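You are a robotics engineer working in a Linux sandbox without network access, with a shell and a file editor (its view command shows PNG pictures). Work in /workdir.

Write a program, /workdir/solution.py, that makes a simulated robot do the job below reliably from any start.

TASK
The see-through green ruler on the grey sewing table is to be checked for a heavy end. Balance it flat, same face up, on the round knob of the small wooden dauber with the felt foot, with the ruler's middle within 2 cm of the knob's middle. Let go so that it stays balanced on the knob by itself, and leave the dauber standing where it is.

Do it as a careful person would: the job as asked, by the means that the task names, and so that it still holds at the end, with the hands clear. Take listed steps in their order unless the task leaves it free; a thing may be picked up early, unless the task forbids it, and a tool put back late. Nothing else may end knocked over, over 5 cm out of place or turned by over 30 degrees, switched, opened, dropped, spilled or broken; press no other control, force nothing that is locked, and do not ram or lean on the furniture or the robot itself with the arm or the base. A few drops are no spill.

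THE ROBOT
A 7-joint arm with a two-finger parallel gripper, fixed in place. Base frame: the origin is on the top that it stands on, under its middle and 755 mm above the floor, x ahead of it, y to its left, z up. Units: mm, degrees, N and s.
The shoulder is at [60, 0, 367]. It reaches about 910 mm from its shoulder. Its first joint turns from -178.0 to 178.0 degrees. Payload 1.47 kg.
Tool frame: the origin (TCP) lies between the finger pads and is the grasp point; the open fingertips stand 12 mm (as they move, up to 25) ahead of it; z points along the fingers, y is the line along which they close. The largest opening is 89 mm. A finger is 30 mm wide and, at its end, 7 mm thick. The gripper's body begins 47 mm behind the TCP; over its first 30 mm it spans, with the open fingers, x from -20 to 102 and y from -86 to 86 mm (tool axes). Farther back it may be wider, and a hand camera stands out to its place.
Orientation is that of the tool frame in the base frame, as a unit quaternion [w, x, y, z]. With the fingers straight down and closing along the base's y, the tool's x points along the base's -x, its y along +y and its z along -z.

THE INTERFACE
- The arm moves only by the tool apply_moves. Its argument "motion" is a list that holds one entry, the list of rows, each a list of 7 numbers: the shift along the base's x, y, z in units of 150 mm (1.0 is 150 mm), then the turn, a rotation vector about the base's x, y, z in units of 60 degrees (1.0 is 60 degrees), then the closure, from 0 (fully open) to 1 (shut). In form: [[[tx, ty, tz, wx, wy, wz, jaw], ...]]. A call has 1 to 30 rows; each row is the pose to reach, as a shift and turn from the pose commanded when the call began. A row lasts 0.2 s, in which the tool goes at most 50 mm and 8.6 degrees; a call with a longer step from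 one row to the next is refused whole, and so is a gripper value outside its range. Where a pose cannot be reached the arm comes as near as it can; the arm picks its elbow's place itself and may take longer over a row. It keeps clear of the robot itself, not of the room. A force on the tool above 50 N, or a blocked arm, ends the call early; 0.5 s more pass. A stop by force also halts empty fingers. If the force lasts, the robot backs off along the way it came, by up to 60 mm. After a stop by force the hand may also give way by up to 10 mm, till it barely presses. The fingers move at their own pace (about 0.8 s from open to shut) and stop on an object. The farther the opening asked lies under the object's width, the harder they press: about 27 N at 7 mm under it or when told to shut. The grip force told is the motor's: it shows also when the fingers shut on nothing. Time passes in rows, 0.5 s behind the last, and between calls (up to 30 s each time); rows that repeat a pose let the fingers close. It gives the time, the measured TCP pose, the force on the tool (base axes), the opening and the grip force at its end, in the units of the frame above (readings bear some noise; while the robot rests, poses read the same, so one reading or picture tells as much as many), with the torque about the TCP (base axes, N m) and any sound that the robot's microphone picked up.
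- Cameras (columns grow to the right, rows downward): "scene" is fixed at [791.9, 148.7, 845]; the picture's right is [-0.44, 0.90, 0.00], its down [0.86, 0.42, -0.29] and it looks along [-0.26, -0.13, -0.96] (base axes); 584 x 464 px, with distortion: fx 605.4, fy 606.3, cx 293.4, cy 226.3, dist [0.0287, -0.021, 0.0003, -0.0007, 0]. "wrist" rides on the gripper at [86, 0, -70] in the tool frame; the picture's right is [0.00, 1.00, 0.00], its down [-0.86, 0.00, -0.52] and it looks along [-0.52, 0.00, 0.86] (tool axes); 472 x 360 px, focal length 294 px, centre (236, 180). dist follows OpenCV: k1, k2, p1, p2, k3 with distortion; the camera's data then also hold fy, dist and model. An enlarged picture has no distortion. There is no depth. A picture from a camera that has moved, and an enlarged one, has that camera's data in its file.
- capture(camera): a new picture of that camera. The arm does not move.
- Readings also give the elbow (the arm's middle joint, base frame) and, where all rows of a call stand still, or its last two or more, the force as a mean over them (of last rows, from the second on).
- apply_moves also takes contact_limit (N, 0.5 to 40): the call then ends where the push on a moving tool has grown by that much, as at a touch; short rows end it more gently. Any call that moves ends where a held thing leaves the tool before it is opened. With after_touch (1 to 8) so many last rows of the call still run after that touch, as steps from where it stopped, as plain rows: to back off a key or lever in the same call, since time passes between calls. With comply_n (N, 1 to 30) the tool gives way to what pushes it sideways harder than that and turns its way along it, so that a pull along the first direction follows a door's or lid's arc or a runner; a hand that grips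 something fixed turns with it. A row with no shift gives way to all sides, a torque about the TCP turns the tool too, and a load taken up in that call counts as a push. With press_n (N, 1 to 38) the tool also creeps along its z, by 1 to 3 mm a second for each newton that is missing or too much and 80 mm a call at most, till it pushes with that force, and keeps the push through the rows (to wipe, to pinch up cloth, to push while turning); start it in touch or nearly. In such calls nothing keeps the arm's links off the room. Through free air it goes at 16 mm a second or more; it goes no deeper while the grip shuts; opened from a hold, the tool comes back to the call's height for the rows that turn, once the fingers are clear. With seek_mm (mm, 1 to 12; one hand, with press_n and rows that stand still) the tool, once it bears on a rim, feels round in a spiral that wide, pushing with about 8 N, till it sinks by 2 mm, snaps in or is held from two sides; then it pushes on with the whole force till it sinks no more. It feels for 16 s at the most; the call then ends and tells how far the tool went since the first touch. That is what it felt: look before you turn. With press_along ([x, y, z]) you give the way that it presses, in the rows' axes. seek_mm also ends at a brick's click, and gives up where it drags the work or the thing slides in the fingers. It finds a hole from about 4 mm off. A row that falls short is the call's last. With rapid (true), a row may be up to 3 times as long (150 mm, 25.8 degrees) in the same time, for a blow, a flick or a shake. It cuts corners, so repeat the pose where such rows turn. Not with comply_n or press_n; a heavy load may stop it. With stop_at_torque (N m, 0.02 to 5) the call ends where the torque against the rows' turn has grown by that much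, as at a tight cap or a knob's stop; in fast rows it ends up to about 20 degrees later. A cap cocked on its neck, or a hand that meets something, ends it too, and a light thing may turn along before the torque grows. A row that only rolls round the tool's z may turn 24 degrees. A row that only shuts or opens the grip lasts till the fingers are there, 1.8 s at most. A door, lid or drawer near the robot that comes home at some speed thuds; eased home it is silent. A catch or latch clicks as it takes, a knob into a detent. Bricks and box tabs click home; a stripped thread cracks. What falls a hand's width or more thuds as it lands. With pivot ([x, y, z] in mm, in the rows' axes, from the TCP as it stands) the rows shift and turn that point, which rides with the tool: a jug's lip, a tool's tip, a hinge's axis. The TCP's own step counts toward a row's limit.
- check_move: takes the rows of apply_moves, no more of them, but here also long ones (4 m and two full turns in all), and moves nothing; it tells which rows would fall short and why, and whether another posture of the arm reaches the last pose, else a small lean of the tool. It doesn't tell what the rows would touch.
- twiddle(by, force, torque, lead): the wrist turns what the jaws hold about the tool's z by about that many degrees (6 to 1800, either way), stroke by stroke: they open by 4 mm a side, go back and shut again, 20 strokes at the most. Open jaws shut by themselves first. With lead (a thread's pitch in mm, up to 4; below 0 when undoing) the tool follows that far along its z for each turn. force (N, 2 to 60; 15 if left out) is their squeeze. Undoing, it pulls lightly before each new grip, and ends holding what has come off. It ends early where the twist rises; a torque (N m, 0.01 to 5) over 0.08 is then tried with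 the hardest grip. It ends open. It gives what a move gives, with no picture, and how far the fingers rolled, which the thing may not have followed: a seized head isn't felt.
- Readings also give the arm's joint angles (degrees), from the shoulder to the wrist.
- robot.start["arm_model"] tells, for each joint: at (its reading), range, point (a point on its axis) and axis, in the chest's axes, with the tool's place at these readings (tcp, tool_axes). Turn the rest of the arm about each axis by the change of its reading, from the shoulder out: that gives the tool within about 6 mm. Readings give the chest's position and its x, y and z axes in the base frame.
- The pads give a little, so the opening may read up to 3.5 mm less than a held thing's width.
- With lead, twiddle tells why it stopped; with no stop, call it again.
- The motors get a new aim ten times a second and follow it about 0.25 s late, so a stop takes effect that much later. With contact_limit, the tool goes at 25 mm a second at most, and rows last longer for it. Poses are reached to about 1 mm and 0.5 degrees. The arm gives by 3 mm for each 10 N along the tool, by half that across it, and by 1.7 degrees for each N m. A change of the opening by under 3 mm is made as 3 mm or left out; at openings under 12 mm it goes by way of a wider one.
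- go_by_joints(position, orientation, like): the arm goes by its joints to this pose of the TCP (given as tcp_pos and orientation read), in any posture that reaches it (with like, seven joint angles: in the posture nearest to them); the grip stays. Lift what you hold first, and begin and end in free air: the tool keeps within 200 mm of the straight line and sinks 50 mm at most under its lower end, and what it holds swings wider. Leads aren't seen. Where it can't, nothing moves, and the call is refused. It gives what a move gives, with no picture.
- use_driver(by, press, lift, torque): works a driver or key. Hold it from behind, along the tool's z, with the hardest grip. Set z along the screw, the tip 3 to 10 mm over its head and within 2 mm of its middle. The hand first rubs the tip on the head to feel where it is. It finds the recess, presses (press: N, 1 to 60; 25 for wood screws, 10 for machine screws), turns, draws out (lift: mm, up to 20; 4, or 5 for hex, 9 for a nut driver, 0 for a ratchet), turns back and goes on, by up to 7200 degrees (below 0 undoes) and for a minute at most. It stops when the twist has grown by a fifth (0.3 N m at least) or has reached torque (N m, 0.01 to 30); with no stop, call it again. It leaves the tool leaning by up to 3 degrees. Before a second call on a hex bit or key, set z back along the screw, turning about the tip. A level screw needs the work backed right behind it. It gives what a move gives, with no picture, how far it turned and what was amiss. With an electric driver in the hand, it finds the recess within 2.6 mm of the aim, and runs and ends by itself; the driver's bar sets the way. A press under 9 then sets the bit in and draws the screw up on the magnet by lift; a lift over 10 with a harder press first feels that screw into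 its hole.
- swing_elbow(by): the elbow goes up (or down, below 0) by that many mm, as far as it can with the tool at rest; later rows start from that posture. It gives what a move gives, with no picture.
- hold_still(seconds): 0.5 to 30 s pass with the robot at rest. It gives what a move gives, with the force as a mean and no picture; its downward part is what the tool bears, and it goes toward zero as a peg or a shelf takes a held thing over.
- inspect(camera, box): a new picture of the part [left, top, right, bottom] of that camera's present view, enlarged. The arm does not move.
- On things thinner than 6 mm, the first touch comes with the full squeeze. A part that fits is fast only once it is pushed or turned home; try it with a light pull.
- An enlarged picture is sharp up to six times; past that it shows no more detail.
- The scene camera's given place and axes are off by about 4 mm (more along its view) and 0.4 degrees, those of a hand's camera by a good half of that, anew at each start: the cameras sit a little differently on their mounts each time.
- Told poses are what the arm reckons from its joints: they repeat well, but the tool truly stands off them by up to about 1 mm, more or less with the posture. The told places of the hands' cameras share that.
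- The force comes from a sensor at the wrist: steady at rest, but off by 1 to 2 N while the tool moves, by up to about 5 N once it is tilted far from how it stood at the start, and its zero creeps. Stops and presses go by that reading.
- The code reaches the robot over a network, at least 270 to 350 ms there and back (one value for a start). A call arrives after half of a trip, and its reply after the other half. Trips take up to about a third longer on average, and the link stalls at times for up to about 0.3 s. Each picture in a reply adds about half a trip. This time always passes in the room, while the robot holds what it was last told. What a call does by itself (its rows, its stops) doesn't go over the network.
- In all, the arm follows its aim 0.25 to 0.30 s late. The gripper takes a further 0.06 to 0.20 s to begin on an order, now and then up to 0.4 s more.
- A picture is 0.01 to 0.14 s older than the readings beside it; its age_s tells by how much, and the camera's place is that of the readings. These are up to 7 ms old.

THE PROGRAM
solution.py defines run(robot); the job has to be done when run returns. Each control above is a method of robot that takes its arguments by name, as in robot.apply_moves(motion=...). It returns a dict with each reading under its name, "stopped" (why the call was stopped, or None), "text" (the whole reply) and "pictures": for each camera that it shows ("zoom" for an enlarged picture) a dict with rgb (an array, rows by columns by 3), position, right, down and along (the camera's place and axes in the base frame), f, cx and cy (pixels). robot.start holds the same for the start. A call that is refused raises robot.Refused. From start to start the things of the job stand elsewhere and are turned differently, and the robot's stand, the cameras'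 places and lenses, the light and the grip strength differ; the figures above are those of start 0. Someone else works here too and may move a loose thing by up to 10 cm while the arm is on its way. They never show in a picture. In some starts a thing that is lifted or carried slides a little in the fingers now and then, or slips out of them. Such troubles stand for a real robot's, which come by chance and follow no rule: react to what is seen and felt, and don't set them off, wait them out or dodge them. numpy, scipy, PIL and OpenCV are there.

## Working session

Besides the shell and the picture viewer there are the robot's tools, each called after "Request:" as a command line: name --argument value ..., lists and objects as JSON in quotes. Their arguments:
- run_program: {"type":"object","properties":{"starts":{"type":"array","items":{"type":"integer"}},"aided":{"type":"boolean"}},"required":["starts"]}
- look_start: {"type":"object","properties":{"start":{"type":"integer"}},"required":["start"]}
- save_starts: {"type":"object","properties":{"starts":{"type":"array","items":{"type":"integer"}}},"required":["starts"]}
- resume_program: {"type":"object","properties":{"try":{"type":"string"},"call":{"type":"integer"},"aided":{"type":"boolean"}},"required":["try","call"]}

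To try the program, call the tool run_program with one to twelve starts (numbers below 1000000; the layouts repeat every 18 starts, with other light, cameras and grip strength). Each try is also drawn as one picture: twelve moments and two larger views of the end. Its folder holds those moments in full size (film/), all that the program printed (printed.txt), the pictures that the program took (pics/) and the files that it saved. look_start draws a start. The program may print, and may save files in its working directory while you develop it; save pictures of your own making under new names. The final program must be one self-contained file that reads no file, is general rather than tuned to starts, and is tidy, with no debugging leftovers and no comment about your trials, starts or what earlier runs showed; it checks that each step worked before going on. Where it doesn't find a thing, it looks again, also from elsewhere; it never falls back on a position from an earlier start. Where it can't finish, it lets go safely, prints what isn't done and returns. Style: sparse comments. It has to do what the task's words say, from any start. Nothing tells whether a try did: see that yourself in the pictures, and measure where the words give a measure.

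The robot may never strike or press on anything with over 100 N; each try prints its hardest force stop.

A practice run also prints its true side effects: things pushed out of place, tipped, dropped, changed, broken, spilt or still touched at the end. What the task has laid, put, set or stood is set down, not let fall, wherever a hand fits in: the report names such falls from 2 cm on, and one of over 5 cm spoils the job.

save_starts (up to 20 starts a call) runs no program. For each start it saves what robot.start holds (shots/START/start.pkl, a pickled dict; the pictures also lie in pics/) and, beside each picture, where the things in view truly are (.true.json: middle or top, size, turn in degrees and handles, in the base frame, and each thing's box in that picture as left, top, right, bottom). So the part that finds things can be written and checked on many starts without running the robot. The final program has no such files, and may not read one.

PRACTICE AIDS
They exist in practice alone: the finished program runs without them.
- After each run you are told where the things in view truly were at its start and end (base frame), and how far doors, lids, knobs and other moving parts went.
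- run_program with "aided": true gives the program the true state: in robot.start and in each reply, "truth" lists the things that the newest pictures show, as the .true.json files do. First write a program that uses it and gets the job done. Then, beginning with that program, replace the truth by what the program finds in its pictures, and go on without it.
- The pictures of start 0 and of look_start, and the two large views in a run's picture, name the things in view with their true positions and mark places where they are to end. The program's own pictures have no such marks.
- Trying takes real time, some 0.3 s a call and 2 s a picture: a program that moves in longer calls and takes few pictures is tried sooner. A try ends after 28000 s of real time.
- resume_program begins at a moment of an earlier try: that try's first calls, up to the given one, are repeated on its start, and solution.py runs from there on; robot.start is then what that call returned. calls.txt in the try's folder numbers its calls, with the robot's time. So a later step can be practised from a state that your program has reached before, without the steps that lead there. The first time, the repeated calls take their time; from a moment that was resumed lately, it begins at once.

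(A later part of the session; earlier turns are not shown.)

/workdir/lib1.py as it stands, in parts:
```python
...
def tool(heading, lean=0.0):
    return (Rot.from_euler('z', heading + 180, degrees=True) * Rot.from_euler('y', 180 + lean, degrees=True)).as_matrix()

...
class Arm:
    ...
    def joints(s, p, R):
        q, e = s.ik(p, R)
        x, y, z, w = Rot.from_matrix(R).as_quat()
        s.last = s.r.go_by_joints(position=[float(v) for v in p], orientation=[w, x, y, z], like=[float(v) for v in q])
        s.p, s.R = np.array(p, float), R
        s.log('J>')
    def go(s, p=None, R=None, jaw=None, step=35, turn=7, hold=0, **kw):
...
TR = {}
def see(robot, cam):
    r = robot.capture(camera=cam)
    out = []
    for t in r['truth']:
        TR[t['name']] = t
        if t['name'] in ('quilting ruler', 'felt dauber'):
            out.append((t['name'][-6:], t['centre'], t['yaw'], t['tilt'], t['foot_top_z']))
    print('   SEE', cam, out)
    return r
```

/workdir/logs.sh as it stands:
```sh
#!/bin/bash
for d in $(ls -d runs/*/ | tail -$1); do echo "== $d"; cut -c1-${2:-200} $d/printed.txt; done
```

Request:
run_program --starts '[4,1,2,6,9,20]' --aided true

```text
start 4: the program ran to its end; ended at 102 s after 64 calls; force stops 0; side effects: none; picture: runs/008_start4/film.png
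truly, at the start (base frame, mm): quilting ruler middle [733.0, -36.0, -33.0], turned -98.0 degrees; felt dauber middle [780.0, 250.0, -4.0], turned -90.0 degrees; magnetic pin dish middle [800.0, 160.0, -22.0], turned -90.0 degrees
truly, at the end (base frame, mm): quilting ruler middle [780.0, 250.0, 29.0], turned -31.0 degrees; felt dauber middle [780.0, 250.0, -4.0], turned -90.0 degrees; magnetic pin dish middle [800.0, 160.0, -22.0], turned -90.0 degrees; clip tin middle [960.0, 250.0, 0.0], turned -78.0 degrees; open tin of leather balm middle [900.0, 500.0, -26.0], turned -90.0 degrees; rolled floral fabric middle [950.0, -50.0, -10.0], turned -42.0 degrees; power adapter middle [870.0, -90.0, -20.0], turned -80.0 degrees; pattern booklet middle [950.0, -80.0, -33.0], turned -82.0 degrees
 -4.0], -90.0, 0, [-35.0, 27.0])]
   SEE wrist [(' ruler', [728.0, -113.0, -33.0], -100.0, 0, [-35.0, -31.0]), ('dauber', [780.0, 250.0, -4.0], -90.0, 0, [-35.0, 27.0])]
MOVED LATE
   SEE scene [(' ruler', [728.0, -113.0, -33.0], -100.0, 0, [-35.0, -31.0]), ('dauber', [780.0, 250.0, -4.0], -90.0, 0, [-35.0, 27.0])]
ATTEMPT 2
   SEE wrist [(' ruler', [728.0, -113.0, -33.0], -100.0, 0, [-35.0, -31.0]), ('dauber', [780.0, 250.0, -4.0], -90.0, 0, [-35.0, 27.0])]
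   SEE wrist [(' ruler', [728.0, -113.0, -33.0], -100.0, 0, [-35.0, -31.0]), ('dauber', [780.0, 250.0, -4.0], -90.0, 0, [-35.0, 27.0])]
   STOP 51.0 [727.2, -118.4, -11.2] 66.4 stopped in row 10: the force on the tool changed by as much as was ask
   SEE wrist [(' ruler', [728.0, -113.0, -19.0], -100.0, 0, [-21.0, -17.0]), ('dauber', [780.0, 250.0, -4.0], -90.0, 0, [-35.0, 27.0])]
   SEE wrist [(' ruler', [728.0, -113.0, 56.0], -100.0, 0, [54.0, 58.0]), ('dauber', [780.0, 250.0, -4.0], -90.0, 0, [-35.0, 27.0])]
   STOP 60.9 [724.7, 19.9, 81.9] 39.6 stopped in row 8: the held thing left the tool; the commanded pose is 
   SEE scene [(' ruler', [714.0, 0.0, -33.0], -77.0, 0, [-35.0, -31.0]), ('dauber', [780.0, 250.0, -4.0], -90.0, 0, [-35.0, 27.0])]
ATTEMPT 3
   SEE wrist [(' ruler', [714.0, 0.0, -33.0], -77.0, 0, [-35.0, -31.0]), ('dauber', [780.0, 250.0, -4.0], -90.0, 0, [-35.0, 27.0])]
   SEE wrist [(' ruler', [714.0, 0.0, -33.0], -77.0, 0, [-35.0, -31.0]), ('dauber', [780.0, 250.0, -4.0], -90.0, 0, [-35.0, 27.0])]
   STOP 73.6 [715.5, -4.5, -11.1] 66.8 stopped in row 10: the force on the tool changed by as much as was ask
   SEE wrist [(' ruler', [714.0, 0.0, -20.0], -77.0, 0, [-22.0, -18.0]), ('dauber', [780.0, 250.0, -4.0], -90.0, 0, [-35.0, 27.0])]
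   SEE wrist [(' ruler', [714.0, 0.0, 55.0], -77.0, 0, [53.0, 57.0]), ('dauber', [780.0, 250.0, -4.0], -90.0, 0, [-35.0, 27.0])]
   SEE wrist [(' ruler', [718.0, 221.0, 55.0], -31.0, 0, [53.0, 57.0]), ('dauber', [780.0, 250.0, -4.0], -90.0, 0, [-35.0, 27.0])]
   SEE wrist [(' ruler', [780.0, 249.0, 37.0], -31.0, 0, [35.0, 39.0]), ('dauber', [780.0, 250.0, -4.0], -90.0, 0, [-35.0, 27.0])]
   STOP 94.8 [783.9, 247.9, 54.1] 50.0 stopped in row 19: the force on the tool changed by as much as was ask
   SEE wrist [(' ruler', [780.0, 250.0, 29.0], -31.0, 0, [27.0, 31.0]), ('dauber', [780.0, 250.0, -4.0], -90.0, 0, [-35.0, 27.0])]
   SEE wrist [(' ruler', [780.0, 250.0, 29.0], -31.0, 0, [27.0, 31.0]), ('dauber', [780.0, 250.0, -4.0], -90.0, 0, [-35.0, 27.0])]

start 1: the program ran to its end; ended at 51 s after 27 calls; force stops 0; side effects: none; picture: runs/008_start1/film.png
truly, at the start (base frame, mm): quilting ruler middle [716.0, -84.0, -33.0], turned -98.0 degrees; felt dauber middle [730.0, 250.0, -4.0], turned -90.0 degrees
truly, at the end (base frame, mm): quilting ruler middle [730.0, 251.0, 29.0], turned -30.0 degrees; felt dauber middle [730.0, 250.0, -4.0], turned -90.0 degrees; magnetic pin dish middle [750.0, 160.0, -22.0], turned -90.0 degrees; thread spool middle [920.0, 200.0, 58.0], turned 25.0 degrees; clip tin middle [910.0, 250.0, 0.0], turned -78.0 degrees; open tin of leather balm middle [850.0, 500.0, -26.0], turned -90.0 degrees; rolled floral fabric middle [900.0, -50.0, -10.0], turned -42.0 degrees; power adapter middle [820.0, -90.0, -20.0], turned -80.0 degrees; pattern booklet middle [900.0, -80.0, -33.0], turned -82.0 degrees
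   SEE scene [(' ruler', [716.0, -84.0, -33.0], -98.0, 0, [-35.0, -31.0]), ('dauber', [730.0, 250.0, -4.0], -90.0, 0, [-35.0, 27.0])]
ATTEMPT 0
   SEE wrist [(' ruler', [716.0, -84.0, -33.0], -98.0, 0, [-35.0, -31.0]), ('dauber', [730.0, 250.0, -4.0], -90.0, 0, [-35.0, 27.0])]
   SEE wrist [(' ruler', [716.0, -84.0, -33.0], -98.0, 0, [-35.0, -31.0]), ('dauber', [730.0, 250.0, -4.0], -90.0, 0, [-35.0, 27.0])]
   STOP 21.4 [715.6, -89.7, -11.7] 66.8 stopped in row 10: the force on the tool changed by as much as was ask
   SEE wrist [(' ruler', [716.0, -84.0, -19.0], -98.0, 0, [-21.0, -17.0]), ('dauber', [730.0, 250.0, -4.0], -90.0, 0, [-35.0, 27.0])]
   SEE wrist [(' ruler', [716.0, -84.0, 56.0], -98.0, 0, [54.0, 58.0]), ('dauber', [730.0, 250.0, -4.0], -90.0, 0, [-35.0, 27.0])]
   SEE wrist [(' ruler', [668.0, 223.0, 56.0], -30.0, 0, [54.0, 58.0]), ('dauber', [730.0, 250.0, -4.0], -90.0, 0, [-35.0, 27.0])]
   SEE wrist [(' ruler', [730.0, 250.0, 38.0], -30.0, 0, [36.0, 40.0]), ('dauber', [730.0, 250.0, -4.0], -90.0, 0, [-35.0, 27.0])]
   STOP 43.8 [734.3, 248.1, 53.6] 50.1 stopped in row 21: the force on the tool changed by as much as was ask
   SEE wrist [(' ruler', [730.0, 251.0, 29.0], -30.0, 0, [27.0, 31.0]), ('dauber', [730.0, 250.0, -4.0], -90.0, 0, [-35.0, 27.0])]
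   SEE wrist [(' ruler', [730.0, 251.0, 29.0], -30.0, 0, [27.0, 31.0]), ('dauber', [730.0, 250.0, -4.0], -90.0, 0, [-35.0, 27.0])]

start 2: the program ran to its end; ended at 57 s after 34 calls; force stops 0; side effects: none; picture: runs/008_start2/film.png
truly, at the start (base frame, mm): quilting ruler middle [652.0, -31.0, -33.0], turned -98.0 degrees; felt dauber middle [730.0, 250.0, -4.0], turned -90.0 degrees; magnetic pin dish middle [750.0, 160.0, -22.0], turned -90.0 degrees
truly, at the end (base frame, mm): quilting ruler middle [731.0, 250.0, 29.0], turned -31.0 degrees; felt dauber middle [730.0, 250.0, -4.0], turned -90.0 degrees; magnetic pin dish middle [750.0, 160.0, -22.0], turned -90.0 degrees; thread spool middle [920.0, 200.0, 58.0], turned 25.0 degrees; clip tin middle [910.0, 250.0, 0.0], turned -78.0 degrees; open tin of leather balm middle [850.0, 500.0, -26.0], turned -90.0 degrees; quilt clip middle [1035.0, 180.0, -25.0], turned -77.0 degrees; rolled floral fabric middle [900.0, -50.0, -10.0], turned -42.0 degrees; clip box middle [1080.0, 200.0, -5.0], turned -85.0 degrees; power adapter middle [820.0, -90.0, -20.0], turned -80.0 degrees; pattern booklet middle [900.0, -80.0, -33.0], turned -82.0 degrees; thread stand middle [1075.0, 70.0, 120.0], turned -90.0 degrees
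   SEE scene [(' ruler', [652.0, -31.0, -33.0], -98.0, 0, [-35.0, -31.0]), ('dauber', [730.0, 250.0, -4.0], -90.0, 0, [-35.0, 27.0])]
ATTEMPT 0
   SEE wrist [(' ruler', [652.0, -31.0, -33.0], -98.0, 0, [-35.0, -31.0]), ('dauber', [730.0, 250.0, -4.0], -90.0, 0, [-35.0, 27.0])]
   SEE wrist [(' ruler', [716.0, -87.0, -33.0], -102.0, 0, [-35.0, -31.0]), ('dauber', [730.0, 250.0, -4.0], -90.0, 0, [-35.0, 27.0])]
MOVED LATE
   SEE scene [(' ruler', [716.0, -87.0, -33.0], -102.0, 0, [-35.0, -31.0]), ('dauber', [730.0, 250.0, -4.0], -90.0, 0, [-35.0, 27.0])]
ATTEMPT 1
   SEE wrist [(' ruler', [716.0, -87.0, -33.0], -102.0, 0, [-35.0, -31.0]), ('dauber', [730.0, 250.0, -4.0], -90.0, 0, [-35.0, 27.0])]
   SEE wrist [(' ruler', [716.0, -87.0, -33.0], -102.0, 0, [-35.0, -31.0]), ('dauber', [730.0, 250.0, -4.0], -90.0, 0, [-35.0, 27.0])]
   STOP 27.7 [714.6, -92.5, -11.2] 66.7 stopped in row 10: the force on the tool changed by as much as was ask
   SEE wrist [(' ruler', [716.0, -87.0, -19.0], -102.0, 0, [-21.0, -17.0]), ('dauber', [730.0, 250.0, -4.0], -90.0, 0, [-35.0, 27.0])]
   SEE wrist [(' ruler', [716.0, -86.0, 56.0], -102.0, 0, [54.0, 58.0]), ('dauber', [730.0, 250.0, -4.0], -90.0, 0, [-35.0, 27.0])]
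   SEE wrist [(' ruler', [668.0, 223.0, 56.0], -31.0, 0, [54.0, 58.0]), ('dauber', [730.0, 250.0, -4.0], -90.0, 0, [-35.0, 27.0])]
   SEE wrist [(' ruler', [729.0, 250.0, 38.0], -31.0, 0, [36.0, 39.0]), ('dauber', [730.0, 250.0, -4.0], -90.0, 0, [-35.0, 27.0])]
   STOP 49.4 [735.5, 247.6, 54.2] 49.9 stopped in row 20: the force on the tool changed by as much as was ask
   SEE wrist [(' ruler', [731.0, 250.0, 29.0], -31.0, 0, [27.0, 31.0]), ('dauber', [730.0, 250.0, -4.0], -90.0, 0, [-35.0, 27.0])]
   SEE wrist [(' ruler', [731.0, 250.0, 29.0], -31.0, 0, [27.0, 31.0]), ('dauber', [730.0, 250.0, -4.0], -90.0, 0, [-35.0, 27.0])]

start 6: the program ran to its end; ended at 82 s after 53 calls; force stops 0; side effects: none; picture: runs/008_start6/film.png
truly, at the start (base frame, mm): quilting ruler middle [727.0, -194.0, -33.0], turned -98.0 degrees; felt dauber middle [730.0, 250.0, -4.0], turned -90.0 degrees; quilting frame top carriage middle [100.0, -354.0, 196.0], slid to 0.0 (shut 0.0, open 240.0); power adapter middle [820.0, -90.0, -20.0], turned -80.0 degrees
truly, at the end (base frame, mm): quilting ruler middle [702.0, -108.0, -33.0], turned -93.0 degrees; felt dauber middle [730.0, 250.0, -4.0], turned -90.0 degrees; magnetic pin dish middle [750.0, 160.0, -22.0], turned -90.0 degrees; power adapter middle [820.0, -90.0, -20.0], turned -80.0 degrees; thread spool middle [920.0, 200.0, 58.0], turned 25.0 degrees; rolled floral fabric middle [900.0, -50.0, -10.0], turned -42.0 degrees; pattern booklet middle [900.0, -80.0, -33.0], turned -82.0 degrees; clip tin middle [910.0, 250.0, 0.0], turned -78.0 degrees
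truly, parts that move: quilting frame top carriage slides from 0 (shut) to 240 (open) mm: 0 at the start, 0 to 0 on the way, 0 at the end
, [730.0, 250.0, -4.0], -90.0, 0, [-35.0, 27.0])]
ATTEMPT 1
   SEE wrist [(' ruler', [702.0, -139.0, -33.0], -99.0, 0, [-35.0, -31.0]), ('dauber', [730.0, 250.0, -4.0], -90.0, 0, [-35.0, 27.0])]
   SEE wrist [(' ruler', [702.0, -139.0, -33.0], -99.0, 0, [-35.0, -31.0]), ('dauber', [730.0, 250.0, -4.0], -90.0, 0, [-35.0, 27.0])]
   STOP 26.7 [701.1, -144.3, -11.7] 66.8 stopped in row 10: the force on the tool changed by as much as was ask
   SEE wrist [(' ruler', [703.0, -139.0, -19.0], -99.0, 0, [-21.0, -17.0]), ('dauber', [730.0, 250.0, -4.0], -90.0, 0, [-35.0, 27.0])]
   SEE wrist [(' ruler', [703.0, -139.0, 56.0], -99.0, 0, [54.0, 57.0]), ('dauber', [730.0, 250.0, -4.0], -90.0, 0, [-35.0, 27.0])]
   STOP 35.7 [696.1, -80.2, 81.3] 38.8 stopped in row 4: the held thing left the tool; the commanded pose is 
   SEE scene [(' ruler', [700.0, -108.0, -33.0], -93.0, 0, [-35.0, -31.0]), ('dauber', [730.0, 250.0, -4.0], -90.0, 0, [-35.0, 27.0])]
ATTEMPT 2
   SEE wrist [(' ruler', [700.0, -108.0, -33.0], -93.0, 0, [-35.0, -31.0]), ('dauber', [730.0, 250.0, -4.0], -90.0, 0, [-35.0, 27.0])]
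   SEE wrist [(' ruler', [700.0, -108.0, -33.0], -93.0, 0, [-35.0, -31.0]), ('dauber', [730.0, 250.0, -4.0], -90.0, 0, [-35.0, 27.0])]
   STOP 49.2 [700.1, -113.1, -11.6] 66.8 stopped in row 10: the force on the tool changed by as much as was ask
   SEE wrist [(' ruler', [701.0, -108.0, -19.0], -93.0, 0, [-21.0, -17.0]), ('dauber', [730.0, 250.0, -4.0], -90.0, 0, [-35.0, 27.0])]
   STOP 56.4 [699.7, -113.3, 80.7] 38.8 stopped in row 5: the held thing left the tool; the commanded pose is 
   SEE scene [(' ruler', [701.0, -109.0, -33.0], -94.0, 0, [-35.0, -31.0]), ('dauber', [730.0, 250.0, -4.0], -90.0, 0, [-35.0, 27.0])]
ATTEMPT 3
   SEE wrist [(' ruler', [701.0, -109.0, -33.0], -94.0, 0, [-35.0, -31.0]), ('dauber', [730.0, 250.0, -4.0], -90.0, 0, [-35.0, 27.0])]
   SEE wrist [(' ruler', [701.0, -109.0, -33.0], -94.0, 0, [-35.0, -31.0]), ('dauber', [730.0, 250.0, -4.0], -90.0, 0, [-35.0, 27.0])]
   STOP 70.7 [701.0, -114.9, -11.7] 66.8 stopped in row 10: the force on the tool changed by as much as was ask
   SEE wrist [(' ruler', [702.0, -110.0, -19.0], -94.0, 0, [-21.0, -17.0]), ('dauber', [730.0, 250.0, -4.0], -90.0, 0, [-35.0, 27.0])]
   STOP 77.7 [700.4, -113.8, 80.8] 38.8 stopped in row 5: the held thing left the tool; the commanded pose is 
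   SEE scene [(' ruler', [702.0, -108.0, -33.0], -93.0, 0, [-35.0, -31.0]), ('dauber', [730.0, 250.0, -4.0], -90.0, 0, [-35.0, 27.0])]

start 9: the program ran to its end; ended at 56 s after 35 calls; force stops 0; side effects: green ruler was dropped, not set down; picture: runs/008_start9/film.png
truly, at the start (base frame, mm): quilting ruler middle [713.0, -227.0, -33.0], turned -98.0 degrees; felt dauber middle [730.0, 250.0, -4.0], turned -90.0 degrees; quilting frame top carriage middle [100.0, -354.0, 196.0], slid to 0.0 (shut 0.0, open 240.0)
truly, at the end (base frame, mm): quilting ruler middle [712.0, 83.0, -31.0], turned -52.0 degrees; felt dauber middle [730.0, 250.0, -4.0], turned -90.0 degrees; magnetic pin dish middle [750.0, 160.0, -22.0], turned -90.0 degrees; power adapter middle [820.0, -90.0, -20.0], turned -80.0 degrees; clip tin middle [910.0, 250.0, 0.0], turned -78.0 degrees; rolled floral fabric middle [900.0, -50.0, -10.0], turned -42.0 degrees; pattern booklet middle [900.0, -80.0, -33.0], turned -82.0 degrees
truly, parts that move: quilting frame top carriage slides from 0 (shut) to 240 (open) mm: 0 at the start, 0 to 0 on the way, 0 at the end
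   SEE scene [(' ruler', [713.0, -227.0, -33.0], -98.0, 0, [-35.0, -31.0]), ('dauber', [730.0, 250.0, -4.0], -90.0, 0, [-35.0, 27.0])]
ATTEMPT 0
   SEE wrist [(' ruler', [713.0, -227.0, -33.0], -98.0, 0, [-35.0, -31.0]), ('dauber', [730.0, 250.0, -4.0], -90.0, 0, [-35.0, 27.0])]
   SEE wrist [(' ruler', [713.0, -227.0, -33.0], -98.0, 0, [-35.0, -31.0]), ('dauber', [730.0, 250.0, -4.0], -90.0, 0, [-35.0, 27.0])]
   STOP 18.1 [712.3, -232.3, -11.2] 66.8 stopped in row 10: the force on the tool changed by as much as was ask
   SEE wrist [(' ruler', [713.0, -227.0, -19.0], -98.0, 0, [-21.0, -17.0]), ('dauber', [730.0, 250.0, -4.0], -90.0, 0, [-35.0, 27.0])]
   STOP 25.3 [712.2, -232.3, 75.7] 38.8 stopped in row 5: the held thing left the tool; the commanded pose is 
   SEE scene [(' ruler', [714.0, -229.0, -33.0], -101.0, 0, [-35.0, -31.0]), ('dauber', [730.0, 250.0, -4.0], -90.0, 0, [-35.0, 27.0])]
ATTEMPT 1
   SEE wrist [(' ruler', [714.0, -229.0, -33.0], -101.0, 0, [-35.0, -31.0]), ('dauber', [730.0, 250.0, -4.0], -90.0, 0, [-35.0, 27.0])]
   SEE wrist [(' ruler', [714.0, -229.0, -33.0], -101.0, 0, [-35.0, -31.0]), ('dauber', [730.0, 250.0, -4.0], -90.0, 0, [-35.0, 27.0])]
   STOP 37.5 [713.2, -234.4, -11.5] 66.8 stopped in row 10: the force on the tool changed by as much as was ask
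   SEE wrist [(' ruler', [714.0, -229.0, -19.0], -101.0, 0, [-21.0, -17.0]), ('dauber', [730.0, 250.0, -4.0], -90.0, 0, [-35.0, 27.0])]
   SEE wrist [(' ruler', [714.0, -229.0, 56.0], -101.0, 0, [54.0, 58.0]), ('dauber', [730.0, 250.0, -4.0], -90.0, 0, [-35.0, 27.0])]
   STOP 49.4 [683.4, 87.7, 80.4] 38.8 stopped in row 17: the held thing left the tool; the commanded pose is
   SEE scene [(' ruler', [712.0, 83.0, -31.0], -52.0, 2, [-35.0, -27.0]), ('dauber', [730.0, 250.0, -4.0], -90.0, 0, [-35.0, 27.0])]
ATTEMPT 2
   SEE wrist [(' ruler', [712.0, 83.0, -31.0], -52.0, 2, [-35.0, -27.0]), ('dauber', [730.0, 250.0, -4.0], -90.0, 0, [-35.0, 27.0])]
not flat

start 20: the program ran to its end; ended at 102 s after 64 calls; force stops 0; side effects: none; picture: runs/008_start20/film.png
truly, at the start (base frame, mm): quilting ruler middle [652.0, -31.0, -33.0], turned -98.0 degrees; felt dauber middle [730.0, 250.0, -4.0], turned -90.0 degrees; quilting frame back left clamp tab middle [242.0, -241.0, 175.0], turned to -0.0 degrees (shut 0.0, open 70.0); quilting frame back left machine clamp middle [243.0, -250.0, 154.0], slid to 0.0 (shut 0.0, open 50.0); quilting frame top carriage middle [100.0, -354.0, 196.0], slid to 0.0 (shut 0.0, open 240.0); quilting frame carriage brake middle [29.0, -204.0, 118.0], turned to -0.0 degrees (shut 0.0, open 70.0)
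truly, at the end (base frame, mm): quilting ruler middle [731.0, 250.0, 29.0], turned -30.0 degrees; felt dauber middle [730.0, 250.0, -4.0], turned -90.0 degrees; magnetic pin dish middle [750.0, 160.0, -22.0], turned -90.0 degrees; thread spool middle [920.0, 200.0, 58.0], turned 25.0 degrees; clip tin middle [910.0, 250.0, 0.0], turned -78.0 degrees; open tin of leather balm middle [850.0, 500.0, -26.0], turned -90.0 degrees; quilt clip middle [1035.0, 225.0, -25.0], turned -104.0 degrees; quilt clip middle [1035.0, 180.0, -25.0], turned -77.0 degrees; quilt clip middle [1063.0, 225.0, -25.0], turned -88.0 degrees; rolled floral fabric middle [900.0, -50.0, -10.0], turned -42.0 degrees; quilt clip middle [1063.0, 180.0, -25.0], turned -89.0 degrees; clip box middle [1080.0, 200.0, -5.0], turned -85.0 degrees; power adapter middle [820.0, -90.0, -20.0], turned -80.0 degrees; quilt clip middle [1091.0, 225.0, -25.0], turned -103.0 degrees; quilt clip middle [1091.0, 180.0, -25.0], turned -102.0 degrees; pattern booklet middle [900.0, -80.0, -33.0], turned -82.0 degrees
truly, parts that move: quilting frame back left clamp tab turns from 0 (shut) to 70 (open) degrees: -0 at the start, -0 to -0 on the way, -0 at the end; quilting frame back left machine clamp slides from 0 (shut) to 50 (open) mm: 0 at the start, 0 to 0 on the way, 0 at the end; quilting frame top carriage slides from 0 (shut) to 240 (open) mm: 0 at the start, 0 to 0 on the way, 0 at the end; quilting frame carriage brake turns from 0 (shut) to 70 (open) degrees: -0 at the start, -0 to -0 on the way, -0 at the end
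 0, [53.0, 58.0]), ('dauber', [730.0, 250.0, -4.0], -90.0, 0, [-35.0, 27.0])]
   STOP 39.1 [667.3, -2.7, 81.3] 38.8 stopped in row 7: the held thing left the tool; the commanded pose is 
   SEE scene [(' ruler', [662.0, -21.0, -33.0], -78.0, 0, [-35.0, -31.0]), ('dauber', [730.0, 250.0, -4.0], -90.0, 0, [-35.0, 27.0])]
ATTEMPT 2
   SEE wrist [(' ruler', [662.0, -21.0, -33.0], -78.0, 0, [-35.0, -31.0]), ('dauber', [730.0, 250.0, -4.0], -90.0, 0, [-35.0, 27.0])]
   SEE wrist [(' ruler', [662.0, -21.0, -33.0], -78.0, 0, [-35.0, -31.0]), ('dauber', [730.0, 250.0, -4.0], -90.0, 0, [-35.0, 27.0])]
   STOP 50.8 [663.2, -26.5, -10.9] 66.4 stopped in row 9: the force on the tool changed by as much as was aske
   SEE wrist [(' ruler', [662.0, -21.0, -19.0], -78.0, 0, [-21.0, -17.0]), ('dauber', [730.0, 250.0, -4.0], -90.0, 0, [-35.0, 27.0])]
   SEE wrist [(' ruler', [662.0, -21.0, 56.0], -78.0, 0, [54.0, 58.0]), ('dauber', [730.0, 250.0, -4.0], -90.0, 0, [-35.0, 27.0])]
   STOP 60.9 [667.0, 70.9, 82.0] 39.6 stopped in row 6: the held thing left the tool; the commanded pose is 
   SEE scene [(' ruler', [664.0, 41.0, -33.0], -65.0, 0, [-35.0, -31.0]), ('dauber', [730.0, 250.0, -4.0], -90.0, 0, [-35.0, 27.0])]
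ATTEMPT 3
   SEE wrist [(' ruler', [664.0, 41.0, -33.0], -65.0, 0, [-35.0, -31.0]), ('dauber', [730.0, 250.0, -4.0], -90.0, 0, [-35.0, 27.0])]
   SEE wrist [(' ruler', [664.0, 41.0, -33.0], -65.0, 0, [-35.0, -31.0]), ('dauber', [730.0, 250.0, -4.0], -90.0, 0, [-35.0, 27.0])]
   STOP 72.9 [666.4, 36.1, -11.1] 66.8 stopped in row 9: the force on the tool changed by as much as was aske
   SEE wrist [(' ruler', [664.0, 41.0, -19.0], -65.0, 0, [-21.0, -17.0]), ('dauber', [730.0, 250.0, -4.0], -90.0, 0, [-35.0, 27.0])]
   SEE wrist [(' ruler', [664.0, 41.0, 56.0], -65.0, 0, [54.0, 58.0]), ('dauber', [730.0, 250.0, -4.0], -90.0, 0, [-35.0, 27.0])]
   SEE wrist [(' ruler', [667.0, 223.0, 56.0], -30.0, 0, [54.0, 58.0]), ('dauber', [730.0, 250.0, -4.0], -90.0, 0, [-35.0, 27.0])]
   SEE wrist [(' ruler', [729.0, 250.0, 37.0], -30.0, 0, [35.0, 39.0]), ('dauber', [730.0, 250.0, -4.0], -90.0, 0, [-35.0, 27.0])]
   STOP 94.0 [735.6, 247.1, 54.4] 50.0 stopped in row 20: the force on the tool changed by as much as was ask
   SEE wrist [(' ruler', [731.0, 250.0, 29.0], -30.0, 0, [27.0, 31.0]), ('dauber', [730.0, 250.0, -4.0], -90.0, 0, [-35.0, 27.0])]
   SEE wrist [(' ruler', [731.0, 250.0, 29.0], -30.0, 0, [27.0, 31.0]), ('dauber', [730.0, 250.0, -4.0], -90.0, 0, [-35.0, 27.0])]
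```

```bash
cd /workdir; cat >> lib1.py <<'E'
import builtins
def print(*a):
    with open('log.txt', 'a') as f:
        builtins.print(*a, file=f)
E
sed -i "s/out.append((t\['name'\]\[-6:\], t\['centre'\], t\['yaw'\], t\['tilt'\], t\['foot_top_z'\]))/out.append((t['centre'], t['yaw'], t['tilt'], t['foot_top_z']) if 'ruler' in t['name'] else t['centre'][:2])/" lib1.py
sed -i 's/printed.txt/log.txt/' logs.sh
(cat lib1.py; echo "LEAN, OFF = 0, 65"; cat body2.py) > solution.py
```

```text
(no output)
```

Request:
run_program --starts '[4,6,9,20]' --aided true

```text
start 4: the program ran to its end; ended at 55 s after 34 calls; force stops 0; side effects: none; picture: runs/009_start4/film.png
truly, at the start (base frame, mm): quilting ruler middle [733.0, -36.0, -33.0], turned -98.0 degrees; felt dauber middle [780.0, 250.0, -4.0], turned -90.0 degrees; magnetic pin dish middle [800.0, 160.0, -22.0], turned -90.0 degrees
truly, at the end (base frame, mm): quilting ruler middle [780.0, 250.0, 29.0], turned 10.0 degrees; felt dauber middle [780.0, 250.0, -4.0], turned -90.0 degrees; magnetic pin dish middle [800.0, 160.0, -22.0], turned -90.0 degrees; clip tin middle [960.0, 250.0, 0.0], turned -78.0 degrees; open tin of leather balm middle [900.0, 500.0, -26.0], turned -90.0 degrees; power adapter middle [870.0, -90.0, -20.0], turned -80.0 degrees; rolled floral fabric middle [950.0, -50.0, -10.0], turned -42.0 degrees; pattern booklet middle [950.0, -80.0, -33.0], turned -82.0 degrees

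start 6: the program ran to its end; ended at 51 s after 29 calls; force stops 0; side effects: green ruler tipped; dauber was pushed out of place; green ruler was dropped, not set down; picture: runs/009_start6/film.png
truly, at the start (base frame, mm): quilting ruler middle [727.0, -194.0, -33.0], turned -98.0 degrees; felt dauber middle [730.0, 250.0, -4.0], turned -90.0 degrees; quilting frame top carriage middle [100.0, -354.0, 196.0], slid to 0.0 (shut 0.0, open 240.0); power adapter middle [820.0, -90.0, -20.0], turned -80.0 degrees
truly, at the end (base frame, mm): quilting ruler middle [693.0, 237.0, -33.0], turned 13.0 degrees; felt dauber middle [716.0, 301.0, -4.0], turned -99.0 degrees; magnetic pin dish middle [750.0, 159.0, -22.0], turned -90.0 degrees; thread spool middle [920.0, 200.0, 58.0], turned 25.0 degrees; clip tin middle [910.0, 250.0, 0.0], turned -78.0 degrees; open tin of leather balm middle [850.0, 500.0, -26.0], turned -90.0 degrees; rolled floral fabric middle [900.0, -50.0, -10.0], turned -42.0 degrees; power adapter middle [820.0, -90.0, -20.0], turned -80.0 degrees; clip box middle [1080.0, 200.0, -5.0], turned -85.0 degrees; pattern booklet middle [900.0, -80.0, -33.0], turned -82.0 degrees; thread stand middle [1075.0, 70.0, 120.0], turned -90.0 degrees
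truly, parts that move: quilting frame top carriage slides from 0 (shut) to 240 (open) mm: 0 at the start, 0 to 0 on the way, 0 at the end

start 9: the program ran to its end; ended at 84 s after 49 calls; force stops 0; side effects: pin dish was pushed out of place; dauber was pushed out of place; picture: runs/009_start9/film.png
truly, at the start (base frame, mm): quilting ruler middle [713.0, -227.0, -33.0], turned -98.0 degrees; felt dauber middle [730.0, 250.0, -4.0], turned -90.0 degrees; quilting frame top carriage middle [100.0, -354.0, 196.0], slid to 0.0 (shut 0.0, open 240.0)
truly, at the end (base frame, mm): quilting ruler middle [673.0, 367.0, -33.0], turned -4.0 degrees; felt dauber middle [661.0, 415.0, -4.0], turned -15.0 degrees; magnetic pin dish middle [733.0, 464.0, -22.0], turned -100.0 degrees; clip tin middle [910.0, 250.0, 0.0], turned -78.0 degrees
truly, parts that move: quilting frame top carriage slides from 0 (shut) to 240 (open) mm: 0 at the start, 0 to 0 on the way, 0 at the end

start 20: the program ran to its end; ended at 49 s after 27 calls; force stops 0; side effects: none; picture: runs/009_start20/film.png
truly, at the start (base frame, mm): quilting ruler middle [652.0, -31.0, -33.0], turned -98.0 degrees; felt dauber middle [730.0, 250.0, -4.0], turned -90.0 degrees; quilting frame back left clamp tab middle [242.0, -241.0, 175.0], turned to -0.0 degrees (shut 0.0, open 70.0); quilting frame back left machine clamp middle [243.0, -250.0, 154.0], slid to 0.0 (shut 0.0, open 50.0); quilting frame top carriage middle [100.0, -354.0, 196.0], slid to 0.0 (shut 0.0, open 240.0); quilting frame carriage brake middle [29.0, -204.0, 118.0], turned to -0.0 degrees (shut 0.0, open 70.0)
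truly, at the end (base frame, mm): quilting ruler middle [730.0, 250.0, 29.0], turned 10.0 degrees; felt dauber middle [730.0, 250.0, -4.0], turned -90.0 degrees; magnetic pin dish middle [750.0, 160.0, -22.0], turned -90.0 degrees; thread spool middle [920.0, 200.0, 58.0], turned 25.0 degrees; clip tin middle [910.0, 250.0, 0.0], turned -78.0 degrees; open tin of leather balm middle [850.0, 500.0, -26.0], turned -90.0 degrees; power adapter middle [820.0, -90.0, -20.0], turned -80.0 degrees; rolled floral fabric middle [900.0, -50.0, -10.0], turned -42.0 degrees; quilt clip middle [1035.0, 225.0, -25.0], turned -104.0 degrees; quilt clip middle [1035.0, 180.0, -25.0], turned -77.0 degrees; quilt clip middle [1063.0, 225.0, -25.0], turned -88.0 degrees; pattern booklet middle [900.0, -80.0, -33.0], turned -82.0 degrees; quilt clip middle [1063.0, 180.0, -25.0], turned -89.0 degrees; clip box middle [1080.0, 200.0, -5.0], turned -85.0 degrees
truly, parts that move: quilting frame back left clamp tab turns from 0 (shut) to 70 (open) degrees: -0 at the start, -0 to -0 on the way, -0 at the end; quilting frame back left machine clamp slides from 0 (shut) to 50 (open) mm: 0 at the start, 0 to 0 on the way, 0 at the end; quilting frame top carriage slides from 0 (shut) to 240 (open) mm: 0 at the start, 0 to 0 on the way, 0 at the end; quilting frame carriage brake turns from 0 (shut) to 70 (open) degrees: -0 at the start, -0 to -0 on the way, -0 at the end
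```

```bash
cd /workdir; ./logs.sh 4 110
```

```text
== runs/009_start20/
   SEE scene [([652.0, -31.0, -33.0], -98.0, 0, [-35.0, -31.0]), [730.0, 250.0]]
ATTEMPT 0
   SEE wrist [([652.0, -31.0, -33.0], -98.0, 0, [-35.0, -31.0]), [730.0, 250.0]]
   SEE wrist [([652.0, -31.0, -33.0], -98.0, 0, [-35.0, -31.0]), [730.0, 250.0]]
   STOP 18.8 [661.2, 32.7, -15.3] 66.8 stopped in row 9: the force on the tool changed by as much as was aske
   SEE wrist [([651.0, -31.0, -20.0], -98.0, 0, [-22.0, -18.0]), [730.0, 250.0]]
   SEE wrist [([652.0, -31.0, 56.0], -98.0, 0, [54.0, 58.0]), [730.0, 250.0]]
   SEE wrist [([700.0, 189.0, 55.0], 10.0, 0, [53.0, 58.0]), [730.0, 250.0]]
   SEE wrist [([730.0, 251.0, 37.0], 10.0, 0, [35.0, 40.0]), [730.0, 250.0]]
   STOP 41.6 [665.7, 238.2, 50.8] 50.0 stopped in row 19: the force on the tool changed by as much as was ask
   SEE wrist [([730.0, 250.0, 29.0], 10.0, 0, [27.0, 31.0]), [730.0, 250.0]]
   SEE wrist [([730.0, 250.0, 29.0], 10.0, 0, [27.0, 31.0]), [730.0, 250.0]]
== runs/009_start4/
   SEE scene [([733.0, -36.0, -33.0], -98.0, 0, [-35.0, -31.0]), [780.0, 250.0]]
ATTEMPT 0
   SEE wrist [([733.0, -36.0, -33.0], -98.0, 0, [-35.0, -31.0]), [780.0, 250.0]]
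   SEE wrist [([717.0, -89.0, -33.0], -98.0, 0, [-35.0, -31.0]), [780.0, 250.0]]
MOVED LATE
   SEE scene [([717.0, -89.0, -33.0], -98.0, 0, [-35.0, -31.0]), [780.0, 250.0]]
ATTEMPT 1
   SEE wrist [([717.0, -89.0, -33.0], -98.0, 0, [-35.0, -31.0]), [780.0, 250.0]]
   SEE wrist [([717.0, -89.0, -33.0], -98.0, 0, [-35.0, -31.0]), [780.0, 250.0]]
   STOP 27.9 [725.7, -25.8, -15.5] 66.8 stopped in row 9: the force on the tool changed by as much as was aske
   SEE wrist [([717.0, -88.0, -19.0], -98.0, 0, [-21.0, -17.0]), [780.0, 250.0]]
   SEE wrist [([717.0, -89.0, 50.0], -98.0, 4, [40.0, 59.0]), [780.0, 250.0]]
   SEE wrist [([750.0, 190.0, 49.0], 10.0, 4, [40.0, 59.0]), [780.0, 250.0]]
   SEE wrist [([780.0, 251.0, 32.0], 10.0, 4, [22.0, 41.0]), [780.0, 250.0]]
   STOP 47.7 [716.2, 238.7, 57.4] 50.0 stopped in row 6: the force on the tool changed by as much as was aske
   SEE wrist [([780.0, 250.0, 30.0], 10.0, 4, [20.0, 39.0]), [780.0, 250.0]]
   SEE wrist [([780.0, 250.0, 29.0], 10.0, 0, [27.0, 31.0]), [780.0, 250.0]]
== runs/009_start6/
   SEE scene [([727.0, -194.0, -33.0], -98.0, 0, [-35.0, -31.0]), [730.0, 250.0]]
ATTEMPT 0
   SEE wrist [([727.0, -194.0, -33.0], -98.0, 0, [-35.0, -31.0]), [730.0, 250.0]]
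   SEE wrist [([733.0, -129.0, -33.0], -98.0, 0, [-35.0, -31.0]), [730.0, 250.0]]
MOVED LATE
   SEE scene [([733.0, -129.0, -33.0], -98.0, 0, [-35.0, -31.0]), [730.0, 250.0]]
ATTEMPT 1
   SEE wrist [([733.0, -129.0, -33.0], -98.0, 0, [-35.0, -31.0]), [730.0, 250.0]]
   SEE wrist [([733.0, -129.0, -33.0], -98.0, 0, [-35.0, -31.0]), [730.0, 250.0]]
   STOP 28.9 [742.2, -65.0, -16.0] 66.8 stopped in row 10: the force on the tool changed by as much as was ask
   SEE wrist [([734.0, -129.0, -20.0], -98.0, 0, [-22.0, -18.0]), [730.0, 250.0]]
   SEE wrist [([734.0, -129.0, 56.0], -98.0, 0, [54.0, 58.0]), [730.0, 250.0]]
   STOP 41.9 [635.5, 178.9, 76.8] 38.8 stopped in row 22: the held thing left the tool; the commanded pose is
   SEE scene [([693.0, 237.0, -33.0], 13.0, 180, [-35.0, -31.0]), [716.0, 301.0]]
ATTEMPT 2
   SEE wrist [([693.0, 237.0, -33.0], 13.0, 180, [-35.0, -31.0]), [716.0, 301.0]]
unreachable
== runs/009_start9/
   SEE scene [([713.0, -227.0, -33.0], -98.0, 0, [-35.0, -31.0]), [730.0, 250.0]]
ATTEMPT 0
   SEE wrist [([713.0, -227.0, -33.0], -98.0, 0, [-35.0, -31.0]), [730.0, 250.0]]
   SEE wrist [([675.0, -282.0, -33.0], -99.0, 0, [-35.0, -31.0]), [730.0, 250.0]]
MOVED LATE
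   SEE scene [([675.0, -282.0, -33.0], -99.0, 0, [-35.0, -31.0]), [730.0, 250.0]]
ATTEMPT 1
   SEE wrist [([675.0, -282.0, -33.0], -99.0, 0, [-35.0, -31.0]), [730.0, 250.0]]
   SEE wrist [([675.0, -282.0, -33.0], -99.0, 0, [-35.0, -31.0]), [730.0, 250.0]]
   STOP 29.1 [685.0, -218.0, -15.4] 66.8 stopped in row 11: the force on the tool changed by as much as was as
   SEE wrist [([675.0, -281.0, -20.0], -99.0, 0, [-22.0, -18.0]), [730.0, 250.0]]
   SEE wrist [([675.0, -282.0, 56.0], -99.0, 0, [54.0, 58.0]), [730.0, 250.0]]
   STOP 39.1 [668.6, -84.1, 77.3] 38.8 stopped in row 8: the held thing left the tool; the commanded pose is 
   SEE scene [([691.0, -166.0, -33.0], -67.0, 0, [-35.0, -31.0]), [730.0, 250.0]]
ATTEMPT 2
   SEE wrist [([691.0, -166.0, -33.0], -67.0, 0, [-35.0, -31.0]), [730.0, 250.0]]
   SEE wrist [([691.0, -166.0, -33.0], -67.0, 0, [-35.0, -31.0]), [730.0, 250.0]]
   STOP 51.3 [665.5, -106.3, -15.5] 66.8 stopped in row 10: the force on the tool changed by as much as was as
   SEE wrist [([691.0, -166.0, -19.0], -67.0, 0, [-21.0, -17.0]), [730.0, 250.0]]
   SEE wrist [([691.0, -166.0, 49.0], -67.0, 5, [39.0, 60.0]), [730.0, 250.0]]
   SEE wrist [([691.0, 186.0, 16.0], 8.0, 29, [-35.0, 67.0]), [705.0, 332.0]]
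   SEE wrist [([699.0, 328.0, 6.0], 8.0, 23, [-35.0, 47.0]), [674.0, 376.0]]
   SEE wrist [([677.0, 378.0, -1.0], 8.0, 18, [-35.0, 32.0]), [661.0, 414.0]]
   SEE wrist [([673.0, 367.0, -33.0], -4.0, 0, [-35.0, -31.0]), [661.0, 415.0]]
```

```bash
cd /workdir; cat > rect.py <<'E'
import pickle,numpy as np,cv2,json,sys
def project(c,P):
    d=P-np.array(c['position']); z=d@np.array(c['along']); x=d@np.array(c['right'])/z; y=d@np.array(c['down'])/z
    k=c.get('dist')
    if k is not None:
        r2=x*x+y*y; g=1+k[0]*r2+k[1]*r2**2+k[4]*r2**3
        x,y=x*g+2*k[2]*x*y+k[3]*(r2+2*x*x), y*g+k[2]*(r2+2*y*y)+2*k[3]*x*y
    return np.stack([c['cx']+c['f']*x,c['cy']+c.get('fy',c['f'])*y],-1)
def top(c,z=-35,x0=560,x1=1050,y0=-450,y1=550):
    X,Y=np.mgrid[x0:x1,y0:y1]
    uv=project(c,np.stack([X,Y,0*X+z],-1).astype(float)).astype(np.float32)
    return cv2.remap(c['rgb'],uv[...,0]-.5,uv[...,1]-.5,cv2.INTER_LINEAR)
if __name__=='__main__':
    ims=[]
    for s in (14,27):
        im=top(pickle.load(open(f'shots/{s}/start.pkl','rb'))['pictures']['scene'])[...,::-1].copy()
        for x in range(600,1050,50): cv2.line(im,(0,x-560),(15,x-560),(0,255,255),1); cv2.putText(im,str(x),(18,x-556),0,0.4,(0,255,255))
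        for y in range(-400,550,100): cv2.line(im,(y+450,0),(y+450,15),(0,255,255),1); cv2.putText(im,str(y),(y+440,28),0,0.4,(0,255,255))
        cv2.circle(im,(450,60-560),711,(255,255,0),1)
        ims.append(im)
    cv2.imwrite('v.png',np.vstack(ims))
E
python3 rect.py
```

```text
(no output)
```

View /workdir/v.png

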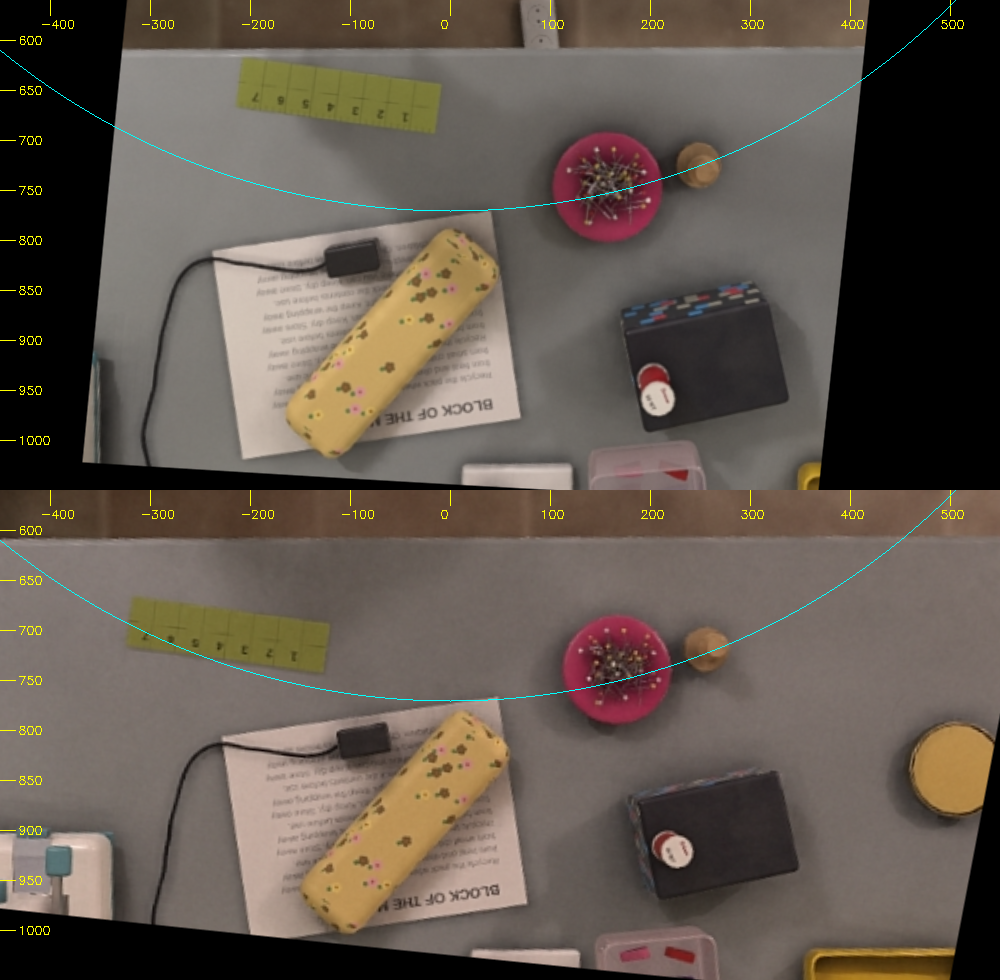

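```bash
cd /workdir; cat > body3.py <<'E'
def ruler(a):
    return [t for t in a.last['truth'] if t['name'] == 'quilting ruler'][0]
def run(robot):
    for t in robot.start['truth']: TR[t['name']] = t
    a = Arm(robot)
    a.log = lambda tag: None
    edge = TR['felt dauber']['centre'][0] - 120
    a.go([a.p[0] + 15, a.p[1], 380])
    a.go([max(a.p[0], 560), a.p[1], 380])
    a.go([560, 100, 380])
    a.joints([640, -20, 120], tool(-98, 0))
    for k in range(10):
        lean = (0, 22)[(k + PH) % 2]
        for j in range(3):
            t = ruler(a); rc = np.array(t['centre']); h = t['yaw']
            if np.sin(np.radians(h)) > 0: h += 180
            R = tool(h, lean); corner = R @ [-15 if lean else 0, 0, 23]
            g = rc.copy(); g[2] = -35
            a.go(g - corner + [0, 0, 30], R, jaw=0.25)
            a.go(g - corner + [0, 0, 3], hold=1)
            if np.linalg.norm(ruler(a)['centre'] - rc) < 3: break
            print('moved', rc, ruler(a)['centre'], ruler(a)['yaw'])
            a.go(a.p + [0, 0, 30])
        a.go(a.p - [0, 0, 12], step=1.5, contact_limit=2)
        a.go(a.p + [0, 0, 2.5], hold=1)
        a.go(jaw=0.56, hold=3)
        z0 = a.p[2]; R2 = tool(-90, lean)
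        tgt = np.array([edge + 65, 0 if rc[1] < -70 else -140, -35]) - R2 @ [-15 if lean else 0, 0, 23]; tgt[2] = z0 + 70
        out = []
        for p, RR in ((a.p + [0, 0, 70], R), (tgt, R2), (tgt - [0, 0, 69], R2)):
            L = a.go(p, RR, step=15); t = ruler(a)
            rel = a.R.T @ (np.array(t['centre']) - L['tcp_pos'])
            out.append(('DROP ' + L['stopped'][:18]) if L['stopped'] else f"{np.round(rel).tolist()} tilt {t['tilt']}")
            if L['stopped'] or L['gripper_width'] < 45: break
        print(k, 'lean', lean, out)
        a.go(jaw=0.25, hold=2); a.go(a.p + [0, 0, 30])
E
(cat lib1.py; echo "PH = 0"; cat body3.py) > solution.py
```

```text
(no output)
```

Request:
run_program --starts '[4,6,9,20]' --aided true

```text
start 4: the program ran to its end; ended at 186 s after 100 calls; force stops 0; side effects: none; picture: runs/010_start4/film.png
truly, at the start (base frame, mm): quilting ruler middle [733.0, -36.0, -33.0], turned -98.0 degrees; felt dauber middle [780.0, 250.0, -4.0], turned -90.0 degrees; magnetic pin dish middle [800.0, 160.0, -22.0], turned -90.0 degrees
truly, at the end (base frame, mm): quilting ruler middle [725.0, -1.0, -33.0], turned -90.0 degrees; felt dauber middle [780.0, 250.0, -4.0], turned -90.0 degrees; power adapter middle [870.0, -90.0, -20.0], turned -80.0 degrees; magnetic pin dish middle [800.0, 160.0, -22.0], turned -90.0 degrees; rolled floral fabric middle [950.0, -50.0, -10.0], turned -42.0 degrees; pattern booklet middle [950.0, -80.0, -33.0], turned -82.0 degrees; clip tin middle [960.0, 250.0, 0.0], turned -78.0 degrees; adapter lead middle [1012.0, -242.0, -32.0]

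start 6: the program ran to its end; ended at 180 s after 99 calls; force stops 0; side effects: none; picture: runs/010_start6/film.png
truly, at the start (base frame, mm): quilting ruler middle [727.0, -194.0, -33.0], turned -98.0 degrees; felt dauber middle [730.0, 250.0, -4.0], turned -90.0 degrees; quilting frame top carriage middle [100.0, -354.0, 196.0], slid to 0.0 (shut 0.0, open 240.0); power adapter middle [820.0, -90.0, -20.0], turned -80.0 degrees
truly, at the end (base frame, mm): quilting ruler middle [676.0, 1.0, -33.0], turned -90.0 degrees; felt dauber middle [730.0, 250.0, -4.0], turned -90.0 degrees; power adapter middle [820.0, -90.0, -20.0], turned -80.0 degrees; magnetic pin dish middle [750.0, 160.0, -22.0], turned -90.0 degrees; rolled floral fabric middle [900.0, -50.0, -10.0], turned -42.0 degrees; pattern booklet middle [900.0, -80.0, -33.0], turned -82.0 degrees; thread spool middle [920.0, 200.0, 58.0], turned 25.0 degrees; clip tin middle [910.0, 250.0, 0.0], turned -78.0 degrees; adapter lead middle [962.0, -242.0, -32.0]
truly, parts that move: quilting frame top carriage slides from 0 (shut) to 240 (open) mm: 0 at the start, 0 to 0 on the way, 0 at the end

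start 9: the program ran to its end; ended at 171 s after 93 calls; force stops 0; side effects: none; picture: runs/010_start9/film.png
truly, at the start (base frame, mm): quilting ruler middle [713.0, -227.0, -33.0], turned -98.0 degrees; felt dauber middle [730.0, 250.0, -4.0], turned -90.0 degrees; quilting frame top carriage middle [100.0, -354.0, 196.0], slid to 0.0 (shut 0.0, open 240.0)
truly, at the end (base frame, mm): quilting ruler middle [676.0, -141.0, -33.0], turned -89.0 degrees; felt dauber middle [730.0, 250.0, -4.0], turned -90.0 degrees; power adapter middle [820.0, -90.0, -20.0], turned -80.0 degrees; rolled floral fabric middle [900.0, -50.0, -10.0], turned -42.0 degrees; pattern booklet middle [900.0, -80.0, -33.0], turned -82.0 degrees; adapter lead middle [963.0, -242.0, -32.0]; magnetic pin dish middle [750.0, 160.0, -22.0], turned -90.0 degrees
truly, parts that move: quilting frame top carriage slides from 0 (shut) to 240 (open) mm: 0 at the start, 0 to 0 on the way, 0 at the end

start 20: the program ran to its end; ended at 183 s after 100 calls; force stops 0; side effects: green ruler was dropped, not set down; picture: runs/010_start20/film.png
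truly, at the start (base frame, mm): quilting ruler middle [652.0, -31.0, -33.0], turned -98.0 degrees; felt dauber middle [730.0, 250.0, -4.0], turned -90.0 degrees; quilting frame back left clamp tab middle [242.0, -241.0, 175.0], turned to -0.0 degrees (shut 0.0, open 70.0); quilting frame back left machine clamp middle [243.0, -250.0, 154.0], slid to 0.0 (shut 0.0, open 50.0); quilting frame top carriage middle [100.0, -354.0, 196.0], slid to 0.0 (shut 0.0, open 240.0); quilting frame carriage brake middle [29.0, -204.0, 118.0], turned to -0.0 degrees (shut 0.0, open 70.0)
truly, at the end (base frame, mm): quilting ruler middle [665.0, -2.0, -33.0], turned -88.0 degrees; felt dauber middle [730.0, 250.0, -4.0], turned -90.0 degrees; power adapter middle [820.0, -90.0, -20.0], turned -80.0 degrees; magnetic pin dish middle [750.0, 160.0, -22.0], turned -90.0 degrees; rolled floral fabric middle [900.0, -50.0, -10.0], turned -42.0 degrees; pattern booklet middle [900.0, -80.0, -33.0], turned -82.0 degrees; thread spool middle [920.0, 200.0, 58.0], turned 25.0 degrees; clip tin middle [910.0, 250.0, 0.0], turned -78.0 degrees; adapter lead middle [962.0, -242.0, -32.0]; quilt clip middle [1035.0, 180.0, -25.0], turned -77.0 degrees; thread stand middle [1075.0, 70.0, 120.0], turned -90.0 degrees; quilt clip middle [1035.0, 225.0, -25.0], turned -104.0 degrees; quilt clip middle [1063.0, 180.0, -25.0], turned -89.0 degrees
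truly, parts that move: quilting frame back left clamp tab turns from 0 (shut) to 70 (open) degrees: -0 at the start, -0 to -0 on the way, -0 at the end; quilting frame back left machine clamp slides from 0 (shut) to 50 (open) mm: 0 at the start, 0 to 0 on the way, 0 at the end; quilting frame top carriage slides from 0 (shut) to 240 (open) mm: 0 at the start, 0 to 0 on the way, 0 at the end; quilting frame carriage brake turns from 0 (shut) to 70 (open) degrees: -0 at the start, -0 to -0 on the way, -0 at the end
```

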